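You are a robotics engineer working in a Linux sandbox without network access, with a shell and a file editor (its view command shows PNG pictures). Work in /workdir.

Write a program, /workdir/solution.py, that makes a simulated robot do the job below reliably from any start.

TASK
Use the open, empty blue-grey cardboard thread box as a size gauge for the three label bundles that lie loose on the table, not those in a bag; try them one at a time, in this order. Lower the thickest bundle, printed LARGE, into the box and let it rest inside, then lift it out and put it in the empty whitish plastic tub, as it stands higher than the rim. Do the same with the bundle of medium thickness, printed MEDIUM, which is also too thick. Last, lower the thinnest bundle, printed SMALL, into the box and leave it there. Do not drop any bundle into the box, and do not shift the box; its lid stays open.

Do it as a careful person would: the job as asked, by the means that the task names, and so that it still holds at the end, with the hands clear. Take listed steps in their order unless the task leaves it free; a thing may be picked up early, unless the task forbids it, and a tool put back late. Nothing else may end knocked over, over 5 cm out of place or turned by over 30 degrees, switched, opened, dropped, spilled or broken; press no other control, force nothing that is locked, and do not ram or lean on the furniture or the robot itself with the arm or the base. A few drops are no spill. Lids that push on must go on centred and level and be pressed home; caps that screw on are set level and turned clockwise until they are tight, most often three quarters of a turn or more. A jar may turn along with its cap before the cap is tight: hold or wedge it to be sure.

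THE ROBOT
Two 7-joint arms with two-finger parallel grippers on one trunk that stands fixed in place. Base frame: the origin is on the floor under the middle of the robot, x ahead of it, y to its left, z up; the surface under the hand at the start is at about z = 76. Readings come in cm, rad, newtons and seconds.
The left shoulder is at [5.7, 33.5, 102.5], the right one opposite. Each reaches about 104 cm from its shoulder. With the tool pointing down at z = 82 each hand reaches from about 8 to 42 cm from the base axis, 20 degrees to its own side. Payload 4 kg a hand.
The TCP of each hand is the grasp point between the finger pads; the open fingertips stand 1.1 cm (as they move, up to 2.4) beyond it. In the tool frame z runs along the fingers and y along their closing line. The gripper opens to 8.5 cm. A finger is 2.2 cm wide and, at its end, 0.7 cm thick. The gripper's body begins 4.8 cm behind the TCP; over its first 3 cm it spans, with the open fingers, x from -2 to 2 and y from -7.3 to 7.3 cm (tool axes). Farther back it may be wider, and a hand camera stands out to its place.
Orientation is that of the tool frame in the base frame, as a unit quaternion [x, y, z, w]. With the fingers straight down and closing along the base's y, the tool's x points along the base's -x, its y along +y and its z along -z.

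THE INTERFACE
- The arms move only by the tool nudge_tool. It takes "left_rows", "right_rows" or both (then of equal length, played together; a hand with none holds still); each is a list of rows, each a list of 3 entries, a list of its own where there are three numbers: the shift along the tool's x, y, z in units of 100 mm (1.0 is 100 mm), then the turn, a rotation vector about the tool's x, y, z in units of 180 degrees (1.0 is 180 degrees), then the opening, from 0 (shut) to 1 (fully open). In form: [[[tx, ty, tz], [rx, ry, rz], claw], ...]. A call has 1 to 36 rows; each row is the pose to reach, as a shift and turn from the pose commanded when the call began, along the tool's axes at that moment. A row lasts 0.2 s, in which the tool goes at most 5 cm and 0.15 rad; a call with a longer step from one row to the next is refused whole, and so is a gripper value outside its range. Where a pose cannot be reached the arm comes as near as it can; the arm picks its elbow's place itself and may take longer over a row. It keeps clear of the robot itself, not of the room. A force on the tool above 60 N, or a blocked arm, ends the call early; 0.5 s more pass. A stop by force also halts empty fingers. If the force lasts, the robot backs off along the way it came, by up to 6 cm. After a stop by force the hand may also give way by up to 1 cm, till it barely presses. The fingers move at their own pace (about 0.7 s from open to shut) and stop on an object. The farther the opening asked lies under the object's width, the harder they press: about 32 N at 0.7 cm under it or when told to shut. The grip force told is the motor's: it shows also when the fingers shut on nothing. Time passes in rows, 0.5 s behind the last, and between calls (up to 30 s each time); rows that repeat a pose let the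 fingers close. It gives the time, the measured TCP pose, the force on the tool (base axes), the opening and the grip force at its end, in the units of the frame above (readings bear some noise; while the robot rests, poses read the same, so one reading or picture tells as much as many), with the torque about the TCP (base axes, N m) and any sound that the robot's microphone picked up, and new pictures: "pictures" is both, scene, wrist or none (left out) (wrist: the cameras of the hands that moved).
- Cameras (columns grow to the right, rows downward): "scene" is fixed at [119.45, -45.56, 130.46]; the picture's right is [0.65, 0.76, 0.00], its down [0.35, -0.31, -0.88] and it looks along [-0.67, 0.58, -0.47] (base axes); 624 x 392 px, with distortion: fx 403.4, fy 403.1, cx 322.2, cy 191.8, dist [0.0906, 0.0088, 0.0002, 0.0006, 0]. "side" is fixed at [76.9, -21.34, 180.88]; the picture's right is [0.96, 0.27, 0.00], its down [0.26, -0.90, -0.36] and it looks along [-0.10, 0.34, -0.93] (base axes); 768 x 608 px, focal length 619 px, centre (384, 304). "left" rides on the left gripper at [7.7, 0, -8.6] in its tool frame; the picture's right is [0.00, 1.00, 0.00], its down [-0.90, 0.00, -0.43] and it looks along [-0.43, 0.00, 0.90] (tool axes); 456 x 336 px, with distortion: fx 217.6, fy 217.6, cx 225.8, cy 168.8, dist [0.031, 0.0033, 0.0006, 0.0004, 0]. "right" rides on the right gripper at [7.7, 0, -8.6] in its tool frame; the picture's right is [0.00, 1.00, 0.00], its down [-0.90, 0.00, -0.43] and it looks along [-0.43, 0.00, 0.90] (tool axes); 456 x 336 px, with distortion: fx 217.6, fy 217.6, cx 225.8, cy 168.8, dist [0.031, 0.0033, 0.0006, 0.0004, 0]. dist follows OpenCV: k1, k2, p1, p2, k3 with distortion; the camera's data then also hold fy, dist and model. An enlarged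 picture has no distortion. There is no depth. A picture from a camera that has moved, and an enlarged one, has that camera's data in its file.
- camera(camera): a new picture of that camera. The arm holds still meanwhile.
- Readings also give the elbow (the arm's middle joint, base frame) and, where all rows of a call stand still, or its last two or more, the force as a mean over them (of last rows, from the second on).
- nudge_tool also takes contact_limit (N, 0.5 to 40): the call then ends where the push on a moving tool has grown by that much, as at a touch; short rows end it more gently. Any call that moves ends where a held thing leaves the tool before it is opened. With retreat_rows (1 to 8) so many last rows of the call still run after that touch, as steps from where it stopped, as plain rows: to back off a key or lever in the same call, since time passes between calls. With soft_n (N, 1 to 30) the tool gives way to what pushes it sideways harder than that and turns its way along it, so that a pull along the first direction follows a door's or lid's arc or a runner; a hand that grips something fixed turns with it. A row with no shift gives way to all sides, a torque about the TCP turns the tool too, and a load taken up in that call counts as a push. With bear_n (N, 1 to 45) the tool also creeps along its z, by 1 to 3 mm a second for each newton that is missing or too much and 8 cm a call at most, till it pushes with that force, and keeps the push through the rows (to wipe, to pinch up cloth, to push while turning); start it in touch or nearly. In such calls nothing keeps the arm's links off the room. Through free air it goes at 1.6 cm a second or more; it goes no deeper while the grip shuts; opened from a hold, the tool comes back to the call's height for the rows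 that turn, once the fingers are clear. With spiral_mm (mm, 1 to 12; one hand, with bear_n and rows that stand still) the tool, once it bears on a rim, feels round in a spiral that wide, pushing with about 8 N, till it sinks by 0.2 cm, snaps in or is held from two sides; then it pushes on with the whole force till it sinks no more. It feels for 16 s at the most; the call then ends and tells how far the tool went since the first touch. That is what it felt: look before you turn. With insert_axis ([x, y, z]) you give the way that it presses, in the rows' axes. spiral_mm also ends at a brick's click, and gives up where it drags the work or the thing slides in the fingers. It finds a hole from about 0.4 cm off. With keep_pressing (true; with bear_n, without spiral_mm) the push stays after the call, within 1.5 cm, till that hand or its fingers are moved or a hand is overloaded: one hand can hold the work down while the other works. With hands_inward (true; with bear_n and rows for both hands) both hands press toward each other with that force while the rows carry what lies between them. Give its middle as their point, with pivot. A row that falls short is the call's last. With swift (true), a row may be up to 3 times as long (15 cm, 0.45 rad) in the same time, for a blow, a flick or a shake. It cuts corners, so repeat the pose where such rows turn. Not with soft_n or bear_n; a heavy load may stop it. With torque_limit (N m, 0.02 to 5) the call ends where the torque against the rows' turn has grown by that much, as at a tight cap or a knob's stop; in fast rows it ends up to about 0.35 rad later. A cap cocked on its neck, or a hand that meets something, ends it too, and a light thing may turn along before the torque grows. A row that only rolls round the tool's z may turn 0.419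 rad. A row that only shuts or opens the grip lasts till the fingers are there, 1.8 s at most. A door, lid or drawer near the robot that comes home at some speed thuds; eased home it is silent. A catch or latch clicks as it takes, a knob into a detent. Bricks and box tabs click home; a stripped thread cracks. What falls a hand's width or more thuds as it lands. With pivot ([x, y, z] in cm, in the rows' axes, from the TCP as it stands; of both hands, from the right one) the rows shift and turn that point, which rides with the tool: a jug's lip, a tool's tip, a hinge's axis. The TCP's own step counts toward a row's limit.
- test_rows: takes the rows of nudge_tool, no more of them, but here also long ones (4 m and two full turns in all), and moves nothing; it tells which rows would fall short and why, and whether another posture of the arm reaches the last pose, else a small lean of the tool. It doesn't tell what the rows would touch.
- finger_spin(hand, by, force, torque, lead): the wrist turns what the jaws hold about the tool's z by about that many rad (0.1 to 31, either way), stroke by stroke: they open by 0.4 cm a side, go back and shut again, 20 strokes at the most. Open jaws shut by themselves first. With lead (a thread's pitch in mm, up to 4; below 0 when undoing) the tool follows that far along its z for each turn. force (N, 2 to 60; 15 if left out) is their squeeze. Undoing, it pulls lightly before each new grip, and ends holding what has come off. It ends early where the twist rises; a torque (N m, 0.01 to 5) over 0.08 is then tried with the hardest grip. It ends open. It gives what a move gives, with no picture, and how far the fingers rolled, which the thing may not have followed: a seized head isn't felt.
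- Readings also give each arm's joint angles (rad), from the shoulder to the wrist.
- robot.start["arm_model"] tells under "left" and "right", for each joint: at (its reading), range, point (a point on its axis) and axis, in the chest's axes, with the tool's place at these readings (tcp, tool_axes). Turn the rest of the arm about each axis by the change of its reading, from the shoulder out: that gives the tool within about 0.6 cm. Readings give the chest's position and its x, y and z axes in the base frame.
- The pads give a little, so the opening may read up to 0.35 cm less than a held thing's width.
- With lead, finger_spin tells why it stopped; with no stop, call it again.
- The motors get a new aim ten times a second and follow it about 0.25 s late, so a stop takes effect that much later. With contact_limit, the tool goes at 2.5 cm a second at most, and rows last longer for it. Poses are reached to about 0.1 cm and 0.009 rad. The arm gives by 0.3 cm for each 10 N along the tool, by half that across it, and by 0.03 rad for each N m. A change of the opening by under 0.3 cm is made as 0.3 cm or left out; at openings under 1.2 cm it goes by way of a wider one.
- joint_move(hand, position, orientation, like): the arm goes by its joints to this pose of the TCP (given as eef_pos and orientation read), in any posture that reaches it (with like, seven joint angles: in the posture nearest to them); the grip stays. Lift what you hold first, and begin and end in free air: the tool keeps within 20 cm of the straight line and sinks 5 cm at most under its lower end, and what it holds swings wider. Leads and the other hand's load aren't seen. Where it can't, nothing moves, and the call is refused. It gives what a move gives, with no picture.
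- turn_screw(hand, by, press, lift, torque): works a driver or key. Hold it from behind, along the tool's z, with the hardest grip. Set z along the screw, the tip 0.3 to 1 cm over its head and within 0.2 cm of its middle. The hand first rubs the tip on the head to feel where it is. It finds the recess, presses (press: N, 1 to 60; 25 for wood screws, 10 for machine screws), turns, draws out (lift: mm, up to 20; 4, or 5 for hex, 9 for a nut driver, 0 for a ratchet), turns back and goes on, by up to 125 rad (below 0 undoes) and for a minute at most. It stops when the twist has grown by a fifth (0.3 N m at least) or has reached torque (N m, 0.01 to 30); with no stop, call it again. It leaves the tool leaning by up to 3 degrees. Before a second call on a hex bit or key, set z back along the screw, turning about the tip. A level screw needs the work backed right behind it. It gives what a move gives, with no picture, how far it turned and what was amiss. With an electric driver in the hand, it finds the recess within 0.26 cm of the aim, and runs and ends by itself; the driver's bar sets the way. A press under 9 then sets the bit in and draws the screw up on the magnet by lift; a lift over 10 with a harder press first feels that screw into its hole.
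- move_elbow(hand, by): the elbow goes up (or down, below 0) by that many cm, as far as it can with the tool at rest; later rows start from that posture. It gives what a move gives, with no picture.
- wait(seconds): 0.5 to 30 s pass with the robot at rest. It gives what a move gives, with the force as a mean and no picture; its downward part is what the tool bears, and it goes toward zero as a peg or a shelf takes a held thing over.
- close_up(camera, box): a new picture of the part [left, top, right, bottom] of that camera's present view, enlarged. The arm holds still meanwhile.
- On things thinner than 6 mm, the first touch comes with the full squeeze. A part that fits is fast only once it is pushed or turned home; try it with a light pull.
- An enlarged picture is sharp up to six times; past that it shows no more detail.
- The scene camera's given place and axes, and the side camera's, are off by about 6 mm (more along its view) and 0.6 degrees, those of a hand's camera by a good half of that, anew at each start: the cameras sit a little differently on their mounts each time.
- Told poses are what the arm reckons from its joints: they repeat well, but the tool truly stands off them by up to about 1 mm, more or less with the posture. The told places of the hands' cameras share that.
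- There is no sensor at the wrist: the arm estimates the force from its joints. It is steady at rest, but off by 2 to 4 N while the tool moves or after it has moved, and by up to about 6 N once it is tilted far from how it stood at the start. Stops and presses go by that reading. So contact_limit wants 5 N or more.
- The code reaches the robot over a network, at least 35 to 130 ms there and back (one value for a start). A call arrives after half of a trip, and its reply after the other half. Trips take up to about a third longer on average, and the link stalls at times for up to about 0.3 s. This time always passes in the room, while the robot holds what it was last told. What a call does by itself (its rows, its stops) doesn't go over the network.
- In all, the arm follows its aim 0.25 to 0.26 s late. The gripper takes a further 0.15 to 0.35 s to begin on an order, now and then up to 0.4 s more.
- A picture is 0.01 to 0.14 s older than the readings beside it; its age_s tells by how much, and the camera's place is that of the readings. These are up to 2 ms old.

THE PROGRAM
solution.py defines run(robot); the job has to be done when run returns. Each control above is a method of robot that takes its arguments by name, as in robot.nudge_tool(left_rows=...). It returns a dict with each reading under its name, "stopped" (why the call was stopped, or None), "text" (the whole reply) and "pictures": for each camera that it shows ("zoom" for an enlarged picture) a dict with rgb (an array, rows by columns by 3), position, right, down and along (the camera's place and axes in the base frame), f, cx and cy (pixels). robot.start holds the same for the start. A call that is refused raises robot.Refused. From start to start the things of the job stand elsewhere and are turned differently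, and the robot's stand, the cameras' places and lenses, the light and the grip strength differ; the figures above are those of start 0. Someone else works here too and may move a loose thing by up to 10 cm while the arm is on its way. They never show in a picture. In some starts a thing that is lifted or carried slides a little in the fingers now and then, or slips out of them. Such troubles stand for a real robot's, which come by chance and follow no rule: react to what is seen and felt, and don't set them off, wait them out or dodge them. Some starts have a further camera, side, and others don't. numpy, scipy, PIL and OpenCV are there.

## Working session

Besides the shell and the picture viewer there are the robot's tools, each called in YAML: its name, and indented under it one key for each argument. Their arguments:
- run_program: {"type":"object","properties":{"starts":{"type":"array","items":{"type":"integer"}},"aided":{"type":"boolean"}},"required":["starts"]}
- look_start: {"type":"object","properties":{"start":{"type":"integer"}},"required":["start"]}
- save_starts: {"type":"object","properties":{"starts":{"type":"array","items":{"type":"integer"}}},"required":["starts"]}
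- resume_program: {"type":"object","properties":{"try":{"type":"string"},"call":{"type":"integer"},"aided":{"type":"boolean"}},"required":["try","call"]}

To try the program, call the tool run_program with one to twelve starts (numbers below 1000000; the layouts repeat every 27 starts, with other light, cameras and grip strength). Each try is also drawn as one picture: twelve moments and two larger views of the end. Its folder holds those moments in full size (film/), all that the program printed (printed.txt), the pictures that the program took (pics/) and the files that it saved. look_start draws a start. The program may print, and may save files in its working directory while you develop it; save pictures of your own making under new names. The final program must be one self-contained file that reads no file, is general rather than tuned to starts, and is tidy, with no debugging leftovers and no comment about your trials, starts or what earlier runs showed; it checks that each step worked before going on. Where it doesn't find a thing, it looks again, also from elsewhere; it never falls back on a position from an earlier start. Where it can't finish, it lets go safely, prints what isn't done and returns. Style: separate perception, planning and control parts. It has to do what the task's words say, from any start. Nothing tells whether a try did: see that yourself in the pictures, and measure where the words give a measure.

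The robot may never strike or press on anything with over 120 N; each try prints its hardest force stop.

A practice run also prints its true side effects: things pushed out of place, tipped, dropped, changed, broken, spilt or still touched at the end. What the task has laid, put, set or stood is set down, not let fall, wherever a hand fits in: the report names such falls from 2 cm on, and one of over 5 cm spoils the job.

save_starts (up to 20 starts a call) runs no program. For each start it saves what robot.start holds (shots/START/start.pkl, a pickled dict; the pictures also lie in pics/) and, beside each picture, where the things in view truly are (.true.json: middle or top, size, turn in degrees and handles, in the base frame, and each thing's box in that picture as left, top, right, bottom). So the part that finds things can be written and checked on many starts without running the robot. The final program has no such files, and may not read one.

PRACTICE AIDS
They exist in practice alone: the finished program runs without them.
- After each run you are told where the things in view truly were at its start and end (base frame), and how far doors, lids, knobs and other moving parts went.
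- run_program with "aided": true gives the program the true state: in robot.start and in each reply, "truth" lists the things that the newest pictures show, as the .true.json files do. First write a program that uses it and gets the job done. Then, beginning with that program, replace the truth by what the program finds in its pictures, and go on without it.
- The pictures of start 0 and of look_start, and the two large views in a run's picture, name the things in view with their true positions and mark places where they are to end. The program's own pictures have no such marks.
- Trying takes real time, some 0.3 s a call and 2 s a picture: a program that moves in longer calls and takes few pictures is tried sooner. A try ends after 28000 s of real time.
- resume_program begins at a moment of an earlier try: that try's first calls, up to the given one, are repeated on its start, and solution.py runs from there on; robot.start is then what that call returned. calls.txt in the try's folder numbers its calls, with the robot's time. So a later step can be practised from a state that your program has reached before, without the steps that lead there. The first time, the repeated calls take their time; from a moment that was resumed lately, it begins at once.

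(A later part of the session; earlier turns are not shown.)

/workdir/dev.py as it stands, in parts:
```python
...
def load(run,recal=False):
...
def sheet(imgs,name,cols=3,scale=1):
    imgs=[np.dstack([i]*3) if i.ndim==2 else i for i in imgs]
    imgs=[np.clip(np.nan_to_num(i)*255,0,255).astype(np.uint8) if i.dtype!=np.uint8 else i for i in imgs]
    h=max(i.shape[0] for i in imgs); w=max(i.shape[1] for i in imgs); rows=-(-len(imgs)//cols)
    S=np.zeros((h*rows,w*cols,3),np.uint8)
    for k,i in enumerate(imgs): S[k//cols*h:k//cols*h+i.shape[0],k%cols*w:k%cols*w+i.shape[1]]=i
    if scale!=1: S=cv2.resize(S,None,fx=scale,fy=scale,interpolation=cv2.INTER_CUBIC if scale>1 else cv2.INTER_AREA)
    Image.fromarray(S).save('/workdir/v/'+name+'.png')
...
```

```bash
cd /workdir; cat src/e_task.py src/z_debug.py; cat dev.py ed.py moves.py
```

```text
# ======================================================================================
# The job
# ======================================================================================

# Looks over the table: x, y toward the arm's own side, distance, roll and lean (in degrees)
SURVEY = [(54, 0, 40, -85, 0), (42, 10, 45, 0, 25), (66, 18, 45, 0, 25), (86, 14, 42, 0, 25), (54, 10, 40, 75, 0)]
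SURVEY_SHIFTS = [(0, 0), (-6, -9), (6, 10)]
CLOSE = 27.0            # the camera's distance for a close look
HOVER = 5.0             # height over a pick or a place at which the hand waits and looks
REST = 2.0              # s that a bundle rests in the box
ATTEMPTS = 12


class Job:
    def __init__(self, robot):
        self.robot = robot
        self.arms = {hand: Arm(robot, hand) for hand in SIDES}
        self.reaches = {hand: arm.reach for hand, arm in self.arms.items()}
        self.scene = None
        self.last_look = None, None, []     # the hand, the bundle's name and the views of the last close look
        self.print_area = 0.0               # how much print the tub showed when last looked into
        self.to_do = [(name, place) for name in Bundle.THICKNESS for place in ("box", "tub")][:-1]

    # ---- Getting about ----

    def travel(self, arm, goal):
        """Go to a pose: over the things on the table, and feeling the way down among them."""
        over_start = over_goal = goal
        if self.scene:
            name = arm.load.name if arm.load else None
            over_start, over_goal = plan_route(self.scene, arm.reach, arm.tool, goal, arm.points, name)
        for waypoint in (over_start, over_goal):
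            if not arm.is_at(waypoint):
                arm.move(waypoint)
        if not arm.is_at(goal) and arm.feel(goal):
            raise Setback(f"the {arm.hand} hand touched something on its way down")

    def park(self, arm):
        side = arm.reach.side
        spot = np.array([42, side * 42, TABLE_Z + 36])
        if np.linalg.norm(arm.tool[:3, 3] - spot) > 2:
            self.travel(arm, pose(spot, tool_axes(arm.reach.outward(spot) - side * rad(60))))

    def use(self, hand):
        """An arm, once the other is out of its way."""
        for arm in self.arms.values():
            if arm.hand != hand:
                self.park(arm)
        return self.arms[hand]

    def handiest(self, point):
        return min(self.reaches, key=lambda hand: abs(np.linalg.norm(point - self.reaches[hand].shoulder) - 62))

    # ---- Looking ----

    def look_at(self, arm, target, distance=CLOSE):
        """Views of a spot from three directions."""
        viewpoints = [plan_route(self.scene, arm.reach, tool, tool, arm.points, None)[0]
                      for tool in arm.reach.viewpoints_round(target, distance)]
        if np.linalg.norm(viewpoints[0] - arm.tool) > np.linalg.norm(viewpoints[-1] - arm.tool):
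            viewpoints.reverse()
        views = []
        for viewpoint in viewpoints:
            self.travel(arm, viewpoint)
            views.append(arm.look())
        return views

    def look_over_table(self, shift):
        """Views of the whole work area by both hands; they also show how each camera sits on its mount."""
        views = []
        for hand in SIDES:
            arm, own = self.use(hand), []
            side = arm.reach.side
            for x, y, distance, roll, lean in SURVEY:
                target = np.array([x + shift[0], side * (y + shift[1]), TABLE_Z])
                self.travel(arm, arm.reach.viewpoint(target, distance, side * rad(roll), rad(lean)))
                own.append(arm.look())
            arm.mount = calibrate_mount(own)
            views += own
        return views

    def survey(self):
        box, tub, bundles = None, None, {}
        for shift in SURVEY_SHIFTS:
            views = self.look_over_table(shift)
            box = box or find_box(views, *WORK_AREA)
            tub = tub or find_tub(views, *WORK_AREA, must_be_empty=True)
            bundles.update(find_bundles(views, *WORK_AREA, TABLE_Z, bundles))
            missing = [name for name in Bundle.THICKNESS if name not in bundles] + ["box"] * (not box) + ["tub"] * (not tub)
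            if not missing:
                self.scene = Scene(box, tub, bundles)
                self.scene.set_clutter(*clutter_heights(views))
                self.locate_box(self.use(self.handiest(box.centre)))
                return
        raise Unfinished("not found: " + ", ".join(missing))

    def locate_box(self, arm):
        centre = self.scene.box.centre
        for distance in (1.15 * CLOSE, 1.5 * CLOSE):
            views = self.look_at(arm, centre + 4 * self.scene.box.frame[:3, 0], distance)
            box = find_box(views, centre[:2] - 24, centre[:2] + 24)
            if box:
                self.scene.box = box
                return
        raise Unfinished("the box isn't found again")

    def locate_tub(self, arm):
        centre = self.scene.tub.centre
        for distance in (CLOSE, 1.4 * CLOSE):
            tub = find_tub(self.look_at(arm, centre, distance), centre[:2] - 20, centre[:2] + 20, must_be_empty=False)
            if tub:
                self.scene.move_tub(tub)
                return
        raise Unfinished("the tub isn't found again")

    def tub_has_moved(self, arm, views, spot):
        """Whether the tub no longer stands where it was seen, if it might be in the way at a spot."""
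        tub = self.scene.tub
        if np.linalg.norm((tub.centre - spot)[:2]) > Tub.RADIUS + STRAY + 10:
            return False
        seen = fit_tub(views, tub)
        if not seen or np.linalg.norm(seen.centre - tub.centre) > 0.6:
            self.locate_tub(arm)
        return np.linalg.norm(self.scene.tub.centre - tub.centre) > 0.6

    def spot_bundle(self, name, views, low, high):
        """Look for a bundle in the box and on the table; tells whether it was found."""
        box, known = self.scene.box, self.scene.bundles
        found = find_bundles(views, low, high, TABLE_Z, known)
        if np.all((low < box.centre[:2]) & (box.centre[:2] < high)):
            boxed = find_bundles(views, box.centre[:2] - 9, box.centre[:2] + 9, box.floor, known)
            found.update({bundle.name: bundle for bundle in boxed.values() if box.holds(bundle)})
        known.update(found)
        return name in found

    def locate_bundle(self, arm, name):
        """Find a bundle from close by; where it is gone, look for it from farther off. Tells if it was found."""
        for shift in SURVEY_SHIFTS:
            centre = self.scene.bundles[name].centre
            views = self.look_at(self.use(arm.hand), centre)
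            if self.spot_bundle(name, views, centre[:2] - 16, centre[:2] + 16):
                self.last_look = arm.hand, name, views
                return True
            if not self.spot_bundle(name, self.look_at(arm, centre, 1.5 * CLOSE), centre[:2] - 28, centre[:2] + 28):
                self.spot_bundle(name, self.look_over_table(shift), *WORK_AREA)
        return False

    # ---- Picking and placing ----

    def pick(self, arm, name, grasp):
        """Take a bundle where the last close look showed it, if it is still there."""
        bundle, views = self.scene.bundles[name], self.last_look[2]
        self.last_look = None, None, []
        tool = grasp.tool_for(bundle.frame)
        hover = arm.reach.raised(tool, tool[2, 3] + HOVER)
        arm.set_opening(grasp.width + approach_play(self.scene, bundle))
        self.travel(arm, hover)
        view = arm.look()
        if max(agreement([view, earlier], bundle.centre, bundle.top) for earlier in views) < 0.5:
            raise Setback(f"{name} no longer lies where it was seen")
        if arm.feel(tool):
            if arm.tool[2, 3] > tool[2, 3] + 0.4:
                raise Setback(f"the fingers touched something over {name}")
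            arm.move(shifted(arm.tool, 0.4 * UP))
        arm.grip(name, grasp)
        arm.move(hover)

    def let_go(self, arm, way_out):
        bundle = arm.carried
        self.scene.bundles[bundle.name] = bundle
        arm.set_opening(arm.gap + RELEASE_PLAY)
        arm.move(way_out)

    def set_down(self, arm, place):
        """Lower the load until it bears on what is under it, and let go. An early touch is tried twice."""
        hover, below = arm.tool, shifted(place, -0.8 * UP)
        touched = arm.feel(below, creep=1.5)
        if touched and arm.tool[2, 3] > place[2, 3] + 0.4:
            touched = arm.feel(below, creep=1.5)
        if not touched:
            raise Setback(f"nothing was felt under {arm.load.name}")
        if arm.tool[2, 3] > place[2, 3] + 1.5:
            raise Setback(f"{arm.load.name} touched something too early")
        self.let_go(arm, hover)

    def lay_on_table(self, arm, place):
        self.travel(arm, arm.reach.raised(place, place[2, 3] + HOVER))
        self.set_down(arm, place)

    def lay_in_box(self, arm, place):
        box = self.scene.box
        self.travel(arm, arm.reach.raised(place, place[2, 3] + HOVER))
        seen, share = fit_box([arm.look()], box)
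        if share < 0.4 or np.linalg.norm(seen.centre - box.centre) > 1.2:
            self.locate_box(arm)
            place = self.scene.box.frame @ np.linalg.inv(box.frame) @ place
            self.travel(arm, arm.reach.raised(place, place[2, 3] + HOVER))
        self.set_down(arm, place)

    def lay_in_tub(self, arm, grasp):
        """Go in along the fingers as far as the hand fits or the load bears, and let go."""
        name = arm.load.name
        for _ in range(3):
            tub = self.scene.tub
            cost, place = release_in_tub(self.scene, poses_in_tub(arm.reach, tuple(tub.centre)), grasp, name)
            if cost == np.inf:
                break
            fingers = place[:3, 2]
            lowest = to_base(place, arm.points)[:, 2].min()
            entry = shifted(place, (tub.centre[2] + 2.5 - lowest) / fingers[2] * fingers)
            self.travel(arm, entry)
            seen = fit_tub([arm.look()], tub)
            if seen and np.linalg.norm(seen.centre - tub.centre) < 1.0:
                self.scene.move_tub(seen)
                entry, place = (shifted(tool, seen.centre - tub.centre) for tool in (entry, place))
                arm.move(entry)
                touched = arm.feel(place, creep=1.2)
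                if touched and arm.carried.centre[2] > self.scene.seat_in_tub(name)[2] + 5.5:
                    arm.move(entry)
                    continue
                self.let_go(arm, entry)
                return
            self.locate_tub(arm)
        raise Setback(f"{name} doesn't go into the tub as it is held")

    def make_free(self, arm):
        """After a setback: rise, and lay down on bare table whatever is still held."""
        if arm.lost:
            self.scene.bundles[arm.lost.name] = self.scene.fallen(arm.lost)
        if not arm.load:
            arm.set_opening(max(arm.opening, arm.gap) + RELEASE_PLAY)
        if self.scene.tub.surrounds(arm.tool[:3, 3] - 2.5 * UP):
            arm.move(shifted(arm.tool, -12 * arm.tool[:3, 2]))
        else:
            arm.move(arm.reach.raised(arm.tool, arm.tool[2, 3] + HOVER))
        if arm.load:
            self.lay_on_table(arm, plan_to_free_spot(self.scene, self.reaches, arm.hand, arm.load))

    # ---- The steps of the job ----

    def bring(self, name, goal):
        """Carry a bundle into the box or the tub, by way of the table where the grasp has to change."""
        plan_to_goal = {"box": plan_to_box, "tub": plan_to_tub}[goal]
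        detours = 0
        for _ in range(ATTEMPTS):
            bundle = self.scene.bundles[name]
            carry, final = plan_step(self.scene, self.reaches, bundle, plan_to_goal, 1.2 + 2 * detours)
            if carry is None:
                raise Unfinished(f"there is no way to take {name} to the {goal}")
            arm = self.use(carry.hand)
            try:
                if self.last_look[:2] != (arm.hand, name):
                    if not self.locate_bundle(arm, name):
                        raise Unfinished(f"{name} isn't found again")
                    seen = self.scene.bundles[name]
                    if self.tub_has_moved(arm, self.last_look[2], seen.centre) or seen.offset_from(bundle) > 0.6:
                        continue
                    self.scene.bundles[name] = seen.framed_like(bundle)
                self.pick(arm, name, carry.grasp)
                if not final:
                    detours += 1
                    self.lay_on_table(arm, carry.place)
                elif goal == "tub":
                    self.lay_in_tub(arm, carry.grasp)
                else:
                    self.lay_in_box(arm, carry.place)
                    if self.gauge(arm, name):
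                        return
            except Setback as setback:
                print(setback)
                self.make_free(arm)
            if goal == "tub" and self.has_landed_in_tub(arm, name):
                return
        raise Unfinished(f"{name} didn't get into the {goal} in {ATTEMPTS} attempts")

    def gauge(self, arm, name):
        """Let a bundle rest in the box and measure it against the rim; tells whether it lies flat inside."""
        self.robot.wait(seconds=REST)
        if not self.locate_bundle(arm, name):
            raise Unfinished(f"{name} isn't seen in the box")
        bundle, box = self.scene.bundles[name], self.scene.box
        if not (box.holds(bundle) and bundle.lies_flat):
            return False
        excess = bundle.top - box.centre[2]
        print(f"{name} rests in the box, its top {abs(excess):.1f} cm {'above' if excess > 0 else 'below'} the rim")
        return True

    def has_landed_in_tub(self, arm, name):
        """Whether a bundle that left the hand at the tub is in it: new print shows there, or it is nowhere else."""
        scene = self.scene
        if np.linalg.norm((scene.bundles[name].centre - scene.tub.centre)[:2]) > Tub.RADIUS + 2:
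            return False
        area, mark = print_in_tub(self.look_at(arm, scene.tub.centre, 22), scene.tub)
        changed = area > self.print_area + 0.4 or (area > 0.4 and mark[2] > scene.seat_in_tub(name)[2] + 1.2)
        if not changed and self.locate_bundle(arm, name):
            return False
        self.print_area = area
        thickness = Bundle.THICKNESS[name]
        top = np.clip(mark[2] - scene.tub.floor, thickness, thickness + 3.2) + scene.tub.floor
        scene.bundles[name] = Bundle(name, pose(np.append(mark[:2], top - thickness / 2)))
        print(f"{name} lies in the tub", area, mark)
        return True

    def carry_out(self):
        self.survey()
        while self.to_do:
            self.bring(*self.to_do[0])
            self.to_do.pop(0)

    def clear_hands(self):
        for arm in self.arms.values():
            if arm.load:
                self.make_free(arm)
        for arm in self.arms.values():
            self.park(arm)


def run(robot):
    job = Job(robot)
    for part in (job.carry_out, job.clear_hands):
        try:
            part()
        except (Unfinished, Setback, robot.Refused) as trouble:
            print("Stopped:", trouble)
    if job.to_do:
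        print("Not done:", "; ".join(f"{name} into the {goal}" for name, goal in job.to_do))
    else:
        print("Done: LARGE and MEDIUM are in the tub, SMALL is in the box")


# ---------------- development only ----------------
import pickle, time, traceback
_LOG = []
_trace = open("trace.txt", "w")
def _note(*a):
    print(*a, file=_trace, flush=True)
_look, _play, _run, _plan_step = Arm.look, Arm.play, run, plan_step
def _truth(reply):
    return [{k: t.get(k) for k in ("name", "centre", "size", "yaw")} for t in reply.get("truth", []) or []
            if t["name"].startswith(("bundle", "top thread", "spare"))]
class _Spy:
    def __init__(self, robot):
        self._r = robot; self.calls = 0
    def __getattr__(self, k):
        v = getattr(self._r, k)
        if k in ("camera", "nudge_tool", "wait"):
            def f(**kw):
                self.calls += 1
                self.last = v(**kw)
                return self.last
            return f
        return v
def _callers():
    return [f.name for f in traceback.extract_stack()[:-2] if f.name not in ("run", "<module>", "carry_out", "_run_code", "_run_module_as_main", "run_path", "_run_module_code")][-4:]
def look(self):
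    view = _look(self)
    r = self.robot.last
    _LOG.append(dict(n=len(_LOG), call=self.robot.calls, tag=_callers(), hand=self.hand, pic=r["pictures"][self.hand], tool=self.tool, gap=self.gap,
                     mount=self.mount, load=self.load and (self.load.name, self.load.frame), truth=_truth(r)))
    _note(self.robot.calls, "look", len(_LOG) - 1, self.hand, [(t["name"].split()[-2], t["centre"], t["yaw"]) for t in _LOG[-1]["truth"]])
    return view
def play(self, poses, **o):
    try:
        return _play(self, poses, **o)
    finally:
        r = self.readings; t = self.tool; g = poses[-1]
        _note(self.robot.calls, "t%.0f" % r["time_s"], self.hand[0], "/".join(_callers()[-3:]), len(poses), np.round(t[:3, 3], 2),
              "err %.2f %.1f" % (np.linalg.norm(t[:3, 3] - g[:3, 3]), np.degrees(np.linalg.norm(turn_vector(t[:3, :3].T @ g[:3, :3])))),
              "gap", r[self.hand + "_finger_gap"], "F", r[self.hand + "_wrist_force"], r["stopped"] or "", r.get("sound") or "",
              *[l for l in r["text"].splitlines() if "sound" in l.lower() or "short" in l.lower()])
def plan_step(scene, reaches, bundle, goal, cost):
    t0 = time.process_time()
    c, final = _plan_step(scene, reaches, bundle, goal, cost)
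    _note("PLAN", bundle.name, goal.__name__, np.round(bundle.centre, 2), "yaw %.0f" % np.degrees(azimuth_of(bundle.frame[:3, 1])), bundle.lies_flat, final,
          c and (c.hand, "cost %.2f" % c.cost, c.grasp.width, "lean %.0f %.0f" % tuple(np.degrees(np.arcsin(x[2, 0])) for x in (c.pick, c.place)), np.round(c.place[:3, 3], 1)),
          "box", np.round(scene.box.centre, 2), "tub", np.round(scene.tub.centre, 2), "%.1fs" % (time.process_time() - t0))
    return c, final
Arm.look, Arm.play = look, play
def run(robot):
    try:
        _run(_Spy(robot))
    finally:
        pickle.dump(_LOG, open("log.pkl", "wb"))
import sys,pickle,time,glob
exec(''.join(open(f).read() for f in sorted(glob.glob('/workdir/src/[a-e]_*.py'))))
from PIL import Image
np.set_printoptions(precision=2,suppress=True,linewidth=200)
def mkview(l,mount=None):
    hiders=[np.array([(x,y,z) for x in span for y,z in poly]) for span,poly in hand_parts(l['gap'])[:7]]
    if l['load']: hiders.append(to_base(l['load'][1],block_corners(Bundle.size_of(l['load'][0])/2+0.5)))
    return View(l['pic'],l['mount'] if mount is None else mount,[to_base(l['tool'],c) for c in hiders])
def load(run,recal=False):
    path=sorted(glob.glob(f'/workdir/runs/{run}*/log.pkl'),key=len)[0]
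    log=pickle.load(open(path,'rb'))
    for h in SIDES:
        own=[l for l in log if l['hand']==h]
        later=[l['mount'] for l in own if not np.allclose(l['mount'],np.eye(4))]
        m=later[0] if later and not recal else calibrate_mount([mkview(l,np.eye(4)) for l in own[:5]])
        for l in own: l['view']=mkview(l,m)
    return log
def tr(l,key):
    for t in l['truth']:
        if key in t['name'] and 'lid' not in t['name']: return t
def sheet(imgs,name,cols=3,scale=1):
    imgs=[np.dstack([i]*3) if i.ndim==2 else i for i in imgs]
    imgs=[np.clip(np.nan_to_num(i)*255,0,255).astype(np.uint8) if i.dtype!=np.uint8 else i for i in imgs]
    h=max(i.shape[0] for i in imgs); w=max(i.shape[1] for i in imgs); rows=-(-len(imgs)//cols)
    S=np.zeros((h*rows,w*cols,3),np.uint8)
    for k,i in enumerate(imgs): S[k//cols*h:k//cols*h+i.shape[0],k%cols*w:k%cols*w+i.shape[1]]=i
    if scale!=1: S=cv2.resize(S,None,fx=scale,fy=scale,interpolation=cv2.INTER_CUBIC if scale>1 else cv2.INTER_AREA)
    Image.fromarray(S).save('/workdir/v/'+name+'.png')
def draw(l,pts,col=(255,0,0),img=None):
    img=l['pic']['rgb'].copy() if img is None else img
    for p in l['view'].project(pts):
        if 0<=p[0]<455 and 0<=p[1]<335: img[int(round(p[1])),int(round(p[0]))]=col
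    return img
def pairs(L,NV=3):
    i=0
    while i<len(L)-1:
        l=L[i]
        if l['tag'][-2:]==['locate_bundle','look_at']:
            V=[x['view'] for x in L[i:i+NV]]; mid=(V[0].frame[:3,3]+V[-1].frame[:3,3])/2
            ts=[(n,tr(l,n)) for n in Bundle.THICKNESS if tr(l,n)]
            nm,t=min(ts,key=lambda e:np.linalg.norm((e[1]['centre']-mid)[:2]))
            yield l,V,nm,Bundle(nm,pose(t['centre'],turn(UP*rad((t['yaw'] or 0)+90))))
            i+=NV-1
        i+=1
def sub(p,*pairs):
    p='/workdir/src/'+p; s=open(p).read()
    for a,b in zip(pairs[::2],pairs[1::2]):
        assert s.count(a)==1,(p,a,s.count(a))
        s=s.replace(a,b)
    open(p,'w').write(s)
def between(p,a,b,new):
    p='/workdir/src/'+p; s=open(p).read()
    i=s.index(a); j=s.index(b,i) if b else len(s)
    open(p,'w').write(s[:i]+new+s[j:])
import sys,re,glob
for run in sys.argv[1:]:
  for f in sorted(glob.glob(f'/workdir/runs/{run}*/trace.txt')):
    print('==',f.split('/')[3]); last={}; since=[]
    for line in open(f):
        m=re.match(r'(\d+) look \d+ \w+ (\[.*\])',line)
        if m:
            for n,c,y in eval(m.group(2)):
                if n in('thread','spare'):
                    if n in last and (last[n]!=(c,y)): print('  ',m.group(1),n,last[n],'->',c,y,'after',since)
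                    last[n]=(c,y)
            since=[]
        elif line[0].isdigit():
            t=line.split()[3]
            if 'travel' not in t: since.append('/'.join(t.split('/')[-2:]))
```

```bash
cd /workdir; for s in 4 5 6; do echo == $s; cat runs/010_start$s/printed.txt; done; grep -n "" runs/010_start4/trace.txt | sed -n 120,175p | cut -c1-230
```

```text
== 4
LARGE no longer lies where it was seen
LARGE rests in the box, its top 1.2 cm above the rim
LARGE lies in the tub 2.2000000000000006 [77.07520539 11.94882787 79.58824128]
MEDIUM rests in the box, its top 0.4 cm above the rim
MEDIUM lies in the tub 2.3600000000000003 [76.90548385 12.07667687 81.9721701 ]
SMALL rests in the box, its top 0.4 cm below the rim
Done: LARGE and MEDIUM are in the tub, SMALL is in the box
== 5
LARGE no longer lies where it was seen
LARGE rests in the box, its top 1.1 cm above the rim
LARGE lies in the tub 1.5500000000000003 [72.17574527 11.13838076 79.56516535]
MEDIUM rests in the box, its top 0.3 cm above the rim
MEDIUM lies in the tub 1.7200000000000004 [71.60021871 10.76157728 81.94906137]
SMALL rests in the box, its top 0.5 cm below the rim
Done: LARGE and MEDIUM are in the tub, SMALL is in the box
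== 6
LARGE rests in the box, its top 1.0 cm above the rim
LARGE lies in the tub 1.3000000000000003 [91.81646192 17.52640516 79.63476905]
MEDIUM rests in the box, its top 0.2 cm above the rim
MEDIUM lies in the tub 1.4600000000000002 [89.37670971 18.07338977 82.3055101 ]
SMALL rests in the box, its top 0.6 cm below the rim
Done: LARGE and MEDIUM are in the tub, SMALL is in the box
120:115 t214 r bring/pick/set_opening 1 [31.83 15.01 94.76] err 0.04 0.0 gap 5.48 F [2.3, -0.3, 0.0]  
121:116 t216 r pick/travel/move 5 [41.44 15.39 92.82] err 0.03 0.3 gap 5.48 F [1.0, 0.8, 0.5]  
122:117 t218 r pick/travel/move 5 [41.41 15.45 83.79] err 0.04 0.4 gap 5.48 F [0.8, -1.1, 2.2]  
123:118 look 37 right [('LARGE', [77.7, 11.8, 78.0], 73.0), ('thread', [76.6, -19.8, 82.4], -89.0), ('spare', [76.9, 12.2, 81.9], 145.0), ('MEDIUM', [41.5, 15.6, 77.2], 137.0), ('SMALL', [31.4, -5.3, 76.8], -111.0)]
124:119 t222 r bring/pick/feel 15 [41.48 15.4  78.83] err 0.06 0.3 gap 5.48 F [0.9, -0.2, 2.4]  
125:120 t223 r pick/grip/set_opening 1 [41.48 15.41 78.87] err 0.04 0.0 gap 3.48 F [0.7, -0.4, 2.1]  
126:121 t226 r bring/pick/move 4 [41.47 15.4  83.64] err 0.17 0.3 gap 3.48 F [0.1, -0.3, -0.3]  
127:122 t227 r lay_in_box/travel/move 5 [41.43 15.44 89.71] err 0.09 0.0 gap 3.48 F [0.7, 0.2, -0.9]  
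128:123 t233 r lay_in_box/travel/move 26 [ 76.49 -19.77  89.62] err 0.09 0.2 gap 3.48 F [1.5, 0.8, 0.0]  
129:124 look 38 right [('LARGE', [77.7, 11.8, 78.0], 73.0), ('thread', [76.6, -19.8, 82.4], -89.0), ('spare', [76.9, 12.2, 81.9], 145.0), ('MEDIUM', [76.6, -19.7, 88.0], 107.0), ('SMALL', [31.4, -5.3, 76.8], -111.0), ('box', [87.0
130:125 t239 r lay_in_box/set_down/feel 30 [ 76.47 -19.81  84.45] err 0.82 0.3 gap 3.48 F [1.8, 0.1, 3.2] stopped in row 28 (right hand): the force on the tool changed by as much as was asked; the commanded pose now lies on the ro
131:126 t240 r set_down/let_go/set_opening 1 [ 76.44 -19.8   84.39] err 0.07 0.0 gap 4.35 F [2.3, -0.7, 1.5]  
132:127 t242 r set_down/let_go/move 3 [ 76.54 -19.71  89.66] err 0.09 0.2 gap 4.35 F [1.6, 0.0, 0.8]  
133:129 t246 r look_at/travel/move 6 [ 68.67 -13.69  98.7 ] err 0.10 0.3 gap 4.35 F [1.4, -0.8, 1.1]  
134:130 look 39 right [('LARGE', [77.7, 11.8, 78.0], 73.0), ('thread', [76.7, -19.7, 82.4], -89.0), ('spare', [76.9, 12.2, 81.9], 145.0), ('MEDIUM', [76.6, -19.8, 82.8], 107.0), ('SMALL', [31.4, -5.3, 76.8], -111.0), ('box', [87.0
135:131 t247 r look_at/travel/move 4 [ 68.23 -21.3   98.39] err 0.17 0.2 gap 4.35 F [1.3, -0.3, 1.2]  
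136:132 look 40 right [('LARGE', [77.7, 11.8, 78.0], 73.0), ('thread', [76.7, -19.7, 82.4], -89.0), ('spare', [76.9, 12.2, 81.9], 145.0), ('MEDIUM', [76.6, -19.8, 82.8], 107.0), ('SMALL', [31.4, -5.3, 76.8], -111.0), ('box', [87.0
137:133 t250 r look_at/travel/move 4 [ 71.68 -28.44  98.72] err 0.10 0.2 gap 4.35 F [0.5, -0.6, 1.4]  
138:134 look 41 right [('LARGE', [77.7, 11.8, 78.0], 73.0), ('thread', [76.7, -19.7, 82.4], -89.0), ('spare', [76.9, 12.2, 81.9], 145.0), ('MEDIUM', [76.6, -19.8, 82.8], 107.0), ('SMALL', [31.4, -5.3, 76.8], -111.0), ('box', [87.0
139:PLAN MEDIUM plan_to_tub [ 76.58 -19.84  82.85] yaw 107 True False ('right', 'cost 0.10', np.float64(3.5), 'lean 8 8', array([61.8, -3. , 78.9])) box [ 76.58 -19.74  83.69] tub [76.86 12.2  87.79] 0.8s
140:135 t254 r bring/pick/set_opening 1 [ 71.68 -28.44  98.72] err 0.00 0.0 gap 4.67 F [0.2, -0.5, 1.1]  
141:136 t256 r pick/travel/move 6 [ 76.42 -19.91  89.48] err 0.03 0.3 gap 4.67 F [0.8, -0.1, 1.9]  
142:137 look 42 right [('LARGE', [77.7, 11.8, 78.0], 73.0), ('thread', [76.7, -19.7, 82.4], -89.0), ('spare', [76.9, 12.2, 81.9], 145.0), ('MEDIUM', [76.6, -19.8, 82.8], 107.0), ('SMALL', [31.4, -5.3, 76.8], -111.0), ('box', [87.0
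143:138 t260 r bring/pick/feel 15 [ 76.39 -19.8   84.5 ] err 0.09 0.4 gap 4.67 F [1.1, -0.4, 2.1]  
144:139 t262 r pick/grip/set_opening 1 [ 76.37 -19.81  84.62] err 0.12 0.1 gap 3.48 F [0.7, 0.3, 4.4]  
145:140 t264 r bring/pick/move 4 [ 76.41 -19.96  89.4 ] err 0.12 0.2 gap 3.48 F [1.7, 0.2, -0.3]  
146:141 t265 r lay_on_table/travel/move 2 [ 76.44 -19.95  89.8 ] err 0.06 0.0 gap 3.48 F [1.6, -0.7, 0.0]  
147:142 t268 r lay_on_table/travel/move 13 [61.77 -3.   90.  ] err 0.16 0.4 gap 3.48 F [2.0, -0.5, 1.2]  
148:143 t270 r lay_on_table/travel/move 5 [61.85 -3.   83.84] err 0.03 0.3 gap 3.48 F [1.0, 0.5, 1.5]  
149:144 t275 r lay_on_table/set_down/feel 30 [61.76 -3.06 79.04] err 1.09 0.2 gap 3.48 F [1.4, -0.3, 3.1] stopped in row 24 (right hand): the force on the tool changed by as much as was asked; the commanded pose now lies on the ro
150:145 t276 r set_down/let_go/set_opening 1 [61.76 -3.07 79.04] err 0.01 0.0 gap 4.35 F [1.9, 0.0, 2.3]  
151:146 t277 r set_down/let_go/move 3 [61.86 -2.92 83.81] err 0.09 0.6 gap 4.35 F [1.2, 0.5, 0.4]  
152:PLAN MEDIUM plan_to_tub [61.94 -3.06 77.39] yaw 90 True True ('left', 'cost 0.20', np.float64(3.5), 'lean 7 10', array([77.3, 12.1, 82.6])) box [ 76.58 -19.74  83.69] tub [76.86 12.2  87.79] 0.1s
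153:147 t279 r park/travel/move 3 [61.92 -3.01 88.41] err 0.15 0.0 gap 4.35 F [1.3, 1.2, -0.7]  
154:148 t283 r park/travel/move 18 [ 41.88 -42.03 111.82] err 0.22 0.4 gap 4.35 F [2.1, 1.1, 0.8]  
155:149 t287 l look_at/travel/move 16 [60.46  6.83 93.27] err 0.13 0.3 gap 4.35 F [0.7, 1.9, -0.7]  
156:150 look 43 left [('LARGE', [77.7, 11.8, 78.0], 73.0), ('thread', [76.7, -19.8, 82.4], -89.0), ('spare', [76.9, 12.2, 81.9], 145.0), ('MEDIUM', [62.0, -3.1, 77.2], 90.0), ('SMALL', [31.4, -5.3, 76.8], -111.0)]
157:151 t289 l look_at/travel/move 6 [51.02  4.14 90.59] err 0.07 0.3 gap 4.35 F [1.4, 2.2, -1.1]  
158:152 look 44 left [('LARGE', [77.7, 11.8, 78.0], 73.0), ('thread', [76.7, -19.8, 82.4], -89.0), ('spare', [76.9, 12.2, 81.9], 145.0), ('MEDIUM', [62.0, -3.1, 77.2], 90.0), ('SMALL', [31.4, -5.3, 76.8], -111.0)]
159:153 t292 l look_at/travel/move 6 [52.22 -5.74 93.31] err 0.05 0.2 gap 4.35 F [0.3, 1.5, -3.6]  
160:154 look 45 left [('LARGE', [77.7, 11.8, 78.0], 73.0), ('thread', [76.7, -19.8, 82.4], -89.0), ('spare', [76.9, 12.2, 81.9], 145.0), ('MEDIUM', [62.0, -3.1, 77.2], 90.0), ('SMALL', [31.4, -5.3, 76.8], -111.0)]
161:155 t294 l bring/pick/set_opening 1 [52.22 -5.75 93.31] err 0.01 0.4 gap 5.48 F [-1.8, 0.6, -2.9]  
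162:156 t296 l pick/travel/move 9 [61.94 -3.04 83.87] err 0.08 0.1 gap 5.48 F [-1.3, 0.6, -2.2]  
163:157 look 46 left [('LARGE', [77.7, 11.8, 78.0], 73.0), ('thread', [76.7, -19.8, 82.4], -89.0), ('spare', [76.9, 12.2, 81.9], 145.0), ('MEDIUM', [62.0, -3.1, 77.2], 90.0), ('SMALL', [31.4, -5.3, 76.8], -111.0)]
164:158 t300 l bring/pick/feel 15 [61.85 -3.13 78.86] err 0.07 0.2 gap 5.48 F [-0.6, 2.5, -1.0]  
165:159 t302 l pick/grip/set_opening 1 [61.87 -3.07 78.84] err 0.07 0.1 gap 3.51 F [-1.7, 1.5, -2.6]  
166:160 t303 l bring/pick/move 4 [61.82 -3.12 83.87] err 0.07 0.2 gap 3.51 F [0.8, 1.3, -1.2]  
167:161 t305 l lay_in_tub/travel/move 7 [61.83 -3.04 94.46] err 0.12 0.1 gap 3.51 F [-1.4, 2.0, -2.2]  
168:162 t308 l lay_in_tub/travel/move 12 [75.43 12.63 94.2 ] err 0.17 0.2 gap 3.51 F [0.1, 0.8, -0.5]  
169:163 t309 l lay_in_tub/travel/move 2 [75.47 12.54 93.28] err 0.08 0.2 gap 3.51 F [0.8, 0.8, -0.2]  
170:164 look 47 left [('LARGE', [77.7, 11.8, 78.0], 73.0), ('thread', [76.7, -19.8, 82.4], -89.0), ('spare', [76.9, 12.2, 81.9], 145.0), ('MEDIUM', [75.7, 12.5, 91.7], 73.0), ('SMALL', [31.4, -5.3, 76.8], -111.0), ('box', [87.0, -
171:165 t310 l bring/lay_in_tub/move 2 [75.43 12.65 93.34] err 0.11 0.3 gap 3.51 F [0.2, 1.3, -0.9]  
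172:166 t318 l bring/lay_in_tub/feel 36 [77.2  12.16 82.93] err 0.08 0.2 gap 3.51 F [-1.4, 0.7, -0.8]  
173:167 t319 l bring/lay_in_tub/feel 4 [77.31 12.03 82.63] err 0.09 0.2 gap 3.51 F [0.4, 2.8, -0.4]  
174:168 t321 l lay_in_tub/let_go/set_opening 1 [77.31 12.02 82.66] err 0.03 0.4 gap 4.35 F [-1.1, 0.7, -1.4]  
175:169 t322 l lay_in_tub/let_go/move 5 [75.43 12.65 93.26] err 0.04 0.3 gap 4.35 F [-0.7, 1.4, -3.0]  
```

```bash
cd /workdir; grep -n "" runs/010_start4/trace.txt | sed -n 176,230p | cut -c1-150; cat > /tmp/tags.py <<'E'
import pickle,sys
for r in sys.argv[1:]:
    log=pickle.load(open(f'/workdir/runs/{r}/log.pkl','rb'))
    out=[];last=None
    for l in log:
        t=l['hand'][0]+':'+'/'.join(x for x in l['tag'][-3:] if x not in('look_at','look','bring'))
        if t!=last: out.append([l['n'],t,0])
        out[-1][2]+=1; last=t
    print(r,' '.join(f'{n}[{t}x{k}]' for n,t,k in out))
E
python3 /tmp/tags.py 010_start4 010_start5 010_start6
```

```text
176:170 t324 l look_at/travel/move 5 [72.88 19.87 98.67] err 0.06 0.5 gap 4.35 F [-0.1, -0.1, -3.0]  
177:171 look 48 left [('LARGE', [77.7, 11.8, 78.0], 73.0), ('thread', [76.7, -19.8, 82.4], -89.0), ('spare', [76.9, 12.2, 81.9], 145.0), ('MEDIUM', [7
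178:172 t325 l look_at/travel/move 4 [69.9  14.3  98.22] err 0.08 0.4 gap 4.35 F [0.6, 2.4, -1.8]  
179:173 look 49 left [('LARGE', [77.7, 11.8, 78.0], 73.0), ('thread', [76.7, -19.8, 82.4], -89.0), ('spare', [76.9, 12.2, 81.9], 145.0), ('MEDIUM', [7
180:174 t327 l look_at/travel/move 4 [69.3   8.12 98.75] err 0.08 0.3 gap 4.35 F [0.1, 1.9, -2.6]  
181:175 look 50 left [('LARGE', [77.7, 11.8, 78.0], 73.0), ('thread', [76.7, -19.8, 82.4], -89.0), ('spare', [76.9, 12.2, 81.9], 145.0), ('MEDIUM', [7
182:PLAN SMALL plan_to_box [ 69.05 -34.91  76.9 ] yaw -179 True True ('right', 'cost 6.96', np.float64(3.5), 'lean 8 8', array([ 74.7, -19.8,  84.5]))
183:176 t333 l park/travel/move 17 [ 42.01  41.92 112.03] err 0.09 0.2 gap 4.35 F [-0.4, 1.2, -2.7]  
184:177 t336 r look_at/travel/move 12 [ 62.24 -42.26  95.71] err 0.16 0.4 gap 4.35 F [2.0, -0.6, 1.3]  
185:178 look 51 right [('LARGE', [77.7, 11.8, 78.0], 73.0), ('thread', [76.7, -19.8, 82.4], -89.0), ('spare', [76.9, 12.2, 81.9], 145.0), ('MEDIUM', [
186:179 t338 r look_at/travel/move 6 [ 56.37 -34.61  94.98] err 0.13 0.4 gap 4.35 F [2.8, -2.8, 1.3]  
187:180 look 52 right [('LARGE', [77.7, 11.8, 78.0], 73.0), ('thread', [76.7, -19.8, 82.4], -89.0), ('spare', [76.9, 12.2, 81.9], 145.0), ('MEDIUM', [
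188:181 t342 r look_at/travel/move 6 [ 62.57 -27.2   95.83] err 0.03 0.4 gap 4.35 F [1.2, -2.6, 1.3]  
189:182 look 53 right [('LARGE', [77.7, 11.8, 78.0], 73.0), ('thread', [76.7, -19.8, 82.4], -89.0), ('spare', [76.9, 12.2, 81.9], 145.0), ('MEDIUM', [
190:183 t344 r look_at/travel/move 5 [ 60.99 -23.41 106.38] err 0.05 0.4 gap 4.35 F [2.0, -0.9, 0.3]  
191:184 look 54 right [('LARGE', [77.7, 11.8, 78.0], 73.0), ('thread', [76.7, -19.8, 82.4], -89.0), ('spare', [76.9, 12.2, 81.9], 145.0), ('MEDIUM', [
192:185 t346 r look_at/travel/move 6 [ 56.07 -34.58 105.4 ] err 0.18 0.3 gap 4.35 F [1.5, 0.0, 1.5]  
193:186 look 55 right [('LARGE', [77.7, 11.8, 78.0], 73.0), ('thread', [76.7, -19.8, 82.4], -89.0), ('spare', [76.9, 12.2, 81.9], 145.0), ('MEDIUM', [
194:187 t348 r look_at/travel/move 6 [ 60.59 -45.98 106.39] err 0.12 0.2 gap 4.35 F [1.5, 0.0, 0.9]  
195:188 look 56 right [('LARGE', [77.7, 11.8, 78.0], 73.0), ('thread', [76.7, -19.8, 82.4], -89.0), ('spare', [76.9, 12.2, 81.9], 145.0), ('MEDIUM', [
196:189 t351 r park/travel/move 12 [ 41.94 -42.04 112.03] err 0.08 0.4 gap 4.35 F [2.7, 0.3, 0.4]  
197:190 t356 l look_over_table/travel/move 20 [ 49.28  -8.27 103.48] err 0.06 0.4 gap 4.35 F [0.3, 1.7, -0.8]  
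198:191 look 57 left [('LARGE', [77.7, 11.8, 78.0], 73.0), ('thread', [76.7, -19.8, 82.4], -89.0), ('spare', [76.9, 12.2, 81.9], 145.0), ('MEDIUM', [7
199:192 t361 l look_over_table/travel/move 20 [ 39.46  11.66 109.88] err 0.09 0.2 gap 4.35 F [-0.5, 1.0, -1.3]  
200:193 look 58 left [('LARGE', [77.7, 11.8, 78.0], 73.0), ('thread', [76.7, -19.8, 82.4], -89.0), ('spare', [76.9, 12.2, 81.9], 145.0), ('MEDIUM', [7
201:194 t363 l look_over_table/travel/move 10 [ 63.12  18.77 109.9 ] err 0.06 0.5 gap 4.35 F [-0.4, 1.5, -0.8]  
202:195 look 59 left [('LARGE', [77.7, 11.8, 78.0], 73.0), ('thread', [76.7, -19.8, 82.4], -89.0), ('spare', [76.9, 12.2, 81.9], 145.0), ('MEDIUM', [7
203:196 t366 l look_over_table/travel/move 8 [ 80.99  15.3  106.72] err 0.09 0.2 gap 4.35 F [-0.9, -0.1, -2.6]  
204:197 look 60 left [('LARGE', [77.7, 11.8, 78.0], 73.0), ('thread', [76.7, -19.8, 82.4], -89.0), ('spare', [76.9, 12.2, 81.9], 145.0), ('MEDIUM', [7
205:198 t369 l look_over_table/travel/move 15 [ 60.29  17.12 103.44] err 0.10 0.6 gap 4.35 F [0.3, 2.0, -0.8]  
206:199 look 61 left [('LARGE', [77.7, 11.8, 78.0], 73.0), ('thread', [76.7, -19.8, 82.4], -89.0), ('spare', [76.9, 12.2, 81.9], 145.0), ('MEDIUM', [7
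207:200 t375 l park/travel/move 22 [ 41.95  42.09 112.01] err 0.10 0.2 gap 4.35 F [-0.2, 2.4, -0.8]  
208:201 t380 r look_over_table/travel/move 20 [ 49.46   8.18 103.38] err 0.26 0.5 gap 4.35 F [0.6, -1.2, 1.2]  
209:202 look 62 right [('LARGE', [77.7, 11.8, 78.0], 73.0), ('thread', [76.7, -19.8, 82.4], -89.0), ('spare', [76.9, 12.2, 81.9], 145.0), ('MEDIUM', [
210:203 t384 r look_over_table/travel/move 20 [ 39.58 -11.71 109.99] err 0.11 0.4 gap 4.35 F [2.0, 0.9, 1.6]  
211:204 look 63 right [('LARGE', [77.7, 11.8, 78.0], 73.0), ('thread', [76.7, -19.8, 82.4], -89.0), ('spare', [76.9, 12.2, 81.9], 145.0), ('MEDIUM', [
212:205 t387 r look_over_table/travel/move 10 [ 63.08 -18.83 109.77] err 0.21 0.4 gap 4.35 F [1.1, 1.2, 1.4]  
213:206 look 64 right [('LARGE', [77.7, 11.8, 78.0], 73.0), ('thread', [76.7, -19.8, 82.4], -89.0), ('spare', [76.9, 12.2, 81.9], 145.0), ('MEDIUM', [
214:207 t389 r look_over_table/travel/move 8 [ 81.06 -15.38 106.59] err 0.19 0.3 gap 4.35 F [1.2, -0.4, 1.6]  
215:208 look 65 right [('LARGE', [77.7, 11.8, 78.0], 73.0), ('thread', [76.7, -19.8, 82.4], -89.0), ('spare', [76.9, 12.2, 81.9], 145.0), ('MEDIUM', [
216:209 t393 r look_over_table/travel/move 15 [ 60.26 -17.06 103.65] err 0.16 0.2 gap 4.35 F [2.1, -0.1, 0.6]  
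217:210 look 66 right [('LARGE', [77.7, 11.8, 78.0], 73.0), ('thread', [76.7, -19.8, 82.4], -89.0), ('spare', [76.9, 12.2, 81.9], 145.0), ('MEDIUM', [
218:211 t400 r look_at/travel/move 22 [ 34.22 -13.5   94.51] err 0.09 0.3 gap 4.35 F [1.7, -0.6, 0.9]  
219:212 look 67 right [('LARGE', [77.7, 11.8, 78.0], 73.0), ('thread', [76.7, -19.8, 82.4], -89.0), ('spare', [76.9, 12.2, 81.9], 145.0), ('MEDIUM', [
220:213 t402 r look_at/travel/move 5 [31.75 -4.94 94.11] err 0.03 0.5 gap 4.35 F [1.4, -1.0, 1.2]  
221:214 look 68 right [('LARGE', [77.7, 11.8, 78.0], 73.0), ('thread', [76.7, -19.8, 82.4], -89.0), ('spare', [76.9, 12.2, 81.9], 145.0), ('MEDIUM', [
222:215 t404 r look_at/travel/move 5 [22.86 -3.48 94.58] err 0.08 0.2 gap 4.35 F [1.6, -0.4, 0.3]  
223:216 look 69 right [('LARGE', [77.7, 11.8, 78.0], 73.0), ('thread', [76.7, -19.8, 82.4], -89.0), ('spare', [76.9, 12.2, 81.9], 145.0), ('MEDIUM', [
224:PLAN SMALL plan_to_box [31.4  -5.35 76.8 ] yaw -111 True True ('right', 'cost 1.96', np.float64(3.5), 'lean 7 8', array([ 74.7, -19.8,  84.5])) bo
225:217 t406 r bring/pick/set_opening 1 [22.89 -3.46 94.57] err 0.04 0.1 gap 5.48 F [1.2, -0.4, 0.2]  
226:218 t411 r pick/travel/move 23 [33.16 -6.03 92.9 ] err 0.07 0.3 gap 5.48 F [0.3, 0.3, 0.5]  
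227:219 t413 r pick/travel/move 5 [33.09 -6.05 83.75] err 0.11 0.2 gap 5.48 F [1.5, -0.1, 2.5]  
228:220 look 70 right [('LARGE', [77.7, 11.8, 78.0], 73.0), ('thread', [76.7, -19.8, 82.4], -89.0), ('spare', [76.9, 12.2, 81.9], 145.0), ('MEDIUM', [
229:221 t417 r bring/pick/feel 15 [33.05 -5.97 78.95] err 0.12 0.4 gap 5.48 F [1.0, 0.1, 2.3]  
230:222 t418 r pick/grip/set_opening 1 [33.06 -5.97 78.97] err 0.02 0.5 gap 3.48 F [0.9, -0.9, 2.7]  
010_start4 0[l:survey/look_over_tablex5] 5[r:survey/look_over_tablex5] 10[r:survey/locate_boxx3] 13[r:locate_bundlex3] 16[r:pickx1] 17[r:locate_bundlex3] 20[r:pickx1] 21[r:lay_in_boxx1] 22[r:gauge/locate_bundlex3] 25[r:pickx1] 26[l:locate_bundlex3] 29[l:pickx1] 30[l:lay_in_tubx1] 31[l:has_landed_in_tubx3] 34[r:locate_bundlex3] 37[r:pickx1] 38[r:lay_in_boxx1] 39[r:gauge/locate_bundlex3] 42[r:pickx1] 43[l:locate_bundlex3] 46[l:pickx1] 47[l:lay_in_tubx1] 48[l:has_landed_in_tubx3] 51[r:locate_bundlex6] 57[l:locate_bundle/look_over_tablex5] 62[r:locate_bundle/look_over_tablex5] 67[r:locate_bundlex3] 70[r:pickx1] 71[r:lay_in_boxx1] 72[r:gauge/locate_bundlex3]
010_start5 0[l:survey/look_over_tablex5] 5[r:survey/look_over_tablex5] 10[r:survey/locate_boxx3] 13[r:locate_bundlex3] 16[r:pickx1] 17[r:locate_bundlex3] 20[r:pickx1] 21[r:lay_in_boxx1] 22[r:gauge/locate_bundlex3] 25[r:pickx1] 26[r:lay_in_tubx1] 27[r:has_landed_in_tubx3] 30[r:locate_bundlex3] 33[r:pickx1] 34[r:lay_in_boxx1] 35[r:gauge/locate_bundlex3] 38[r:pickx1] 39[r:lay_in_tubx1] 40[r:has_landed_in_tubx3] 43[r:locate_bundlex6] 49[l:locate_bundle/look_over_tablex5] 54[r:locate_bundle/look_over_tablex5] 59[r:locate_bundlex3] 62[r:pickx1] 63[r:lay_in_boxx1] 64[r:gauge/locate_bundlex3]
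010_start6 0[l:survey/look_over_tablex5] 5[r:survey/look_over_tablex5] 10[r:survey/locate_boxx3] 13[r:locate_bundlex3] 16[r:pickx1] 17[r:lay_in_boxx1] 18[r:gauge/locate_bundlex3] 21[r:pickx1] 22[l:locate_bundlex3] 25[l:pickx1] 26[l:lay_in_tubx1] 27[l:has_landed_in_tubx3] 30[r:locate_bundlex6] 36[l:locate_bundle/look_over_tablex5] 41[r:locate_bundle/look_over_tablex5] 46[r:locate_bundlex3] 49[r:pickx1] 50[r:lay_in_boxx1] 51[r:gauge/locate_bundlex3] 54[r:pickx1] 55[l:locate_bundlex3] 58[l:pickx1] 59[l:lay_in_tubx1] 60[l:has_landed_in_tubx3] 63[r:locate_bundlex3] 66[r:pickx1] 67[r:lay_in_boxx1] 68[r:gauge/locate_bundlex3]
```

```bash
cd /workdir; grep PLAN runs/010_start5/trace.txt | cut -c1-120; grep PLAN runs/010_start6/trace.txt | cut -c1-120; cat > /tmp/a.py <<'E'
from dev import *
ims=[]
for r,idx in (('010_start4',(39,41,52)),('010_start5',(35,37,44)),('010_start6',(18,20,31))):
    L=load(r)
    ims+=[L[i]['pic']['rgb'] for i in idx]
sheet(ims,'miss')
E
cp /tmp/a.py ./a_tmp.py; python3 a_tmp.py
```

```text
PLAN LARGE plan_to_box [ 70.1  -11.5   77.62] yaw -126 True True ('right', 'cost 0.20', np.float64(3.5), 'lean 15 15', a
PLAN LARGE plan_to_box [ 70.1  -11.5   77.57] yaw -126 True True ('right', 'cost 0.20', np.float64(3.5), 'lean 15 15', a
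PLAN LARGE plan_to_box [ 78.75 -10.1   77.6 ] yaw -122 True True ('right', 'cost 0.42', np.float64(3.5), 'lean 22 22', a
PLAN LARGE plan_to_tub [ 81.66 -24.47  83.18] yaw 92 True True ('right', 'cost 2.09', np.float64(3.5), 'lean 15 15', arr
PLAN MEDIUM plan_to_box [ 48.5  -13.35  77.21] yaw -158 True True ('right', 'cost 0.45', np.float64(3.5), 'lean 15 15', 
PLAN MEDIUM plan_to_tub [ 81.56 -24.42  82.82] yaw 92 True True ('right', 'cost 0.56', np.float64(3.5), 'lean 15 15', ar
PLAN SMALL plan_to_box [ 74.03 -39.8   76.88] yaw -179 True True ('right', 'cost 7.75', np.float64(3.5), 'lean 15 15', a
PLAN SMALL plan_to_box [45.   13.15 76.73] yaw 138 True True ('right', 'cost 1.11', np.float64(3.5), 'lean 15 15', array
PLAN LARGE plan_to_box [70.7  -7.5  77.52] yaw 154 True True ('right', 'cost 0.08', np.float64(3.5), 'lean 8 8', array([
PLAN LARGE plan_to_tub [ 76.61 -24.86  83.33] yaw 92 True False ('right', 'cost 0.05', np.float64(3.5), 'lean 7 7', arra
PLAN LARGE plan_to_tub [58.02 -7.04 77.83] yaw 90 True True ('left', 'cost 4.40', np.float64(3.5), 'lean 22 30', array([
PLAN MEDIUM plan_to_box [ 69.1  -39.76  77.17] yaw 179 True True ('right', 'cost 7.48', np.float64(3.5), 'lean 8 8', arr
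PLAN MEDIUM plan_to_box [35.95  9.7  77.22] yaw -112 True True ('right', 'cost 1.03', np.float64(3.5), 'lean 22 22', arr
PLAN MEDIUM plan_to_tub [ 76.46 -25.01  83.  ] yaw 91 True False ('right', 'cost 0.21', np.float64(3.5), 'lean 8 8', arr
PLAN MEDIUM plan_to_tub [58.08 -6.98 77.56] yaw 90 True True ('left', 'cost 1.23', np.float64(3.5), 'lean 0 25', array([
PLAN SMALL plan_to_box [53.4   9.35 76.7 ] yaw -119 True True ('right', 'cost 0.48', np.float64(3.5), 'lean 8 8', array(
PLAN SMALL plan_to_box [54.3   8.75 76.78] yaw -119 True True ('right', 'cost 0.47', np.float64(3.5), 'lean 8 8', array(
```

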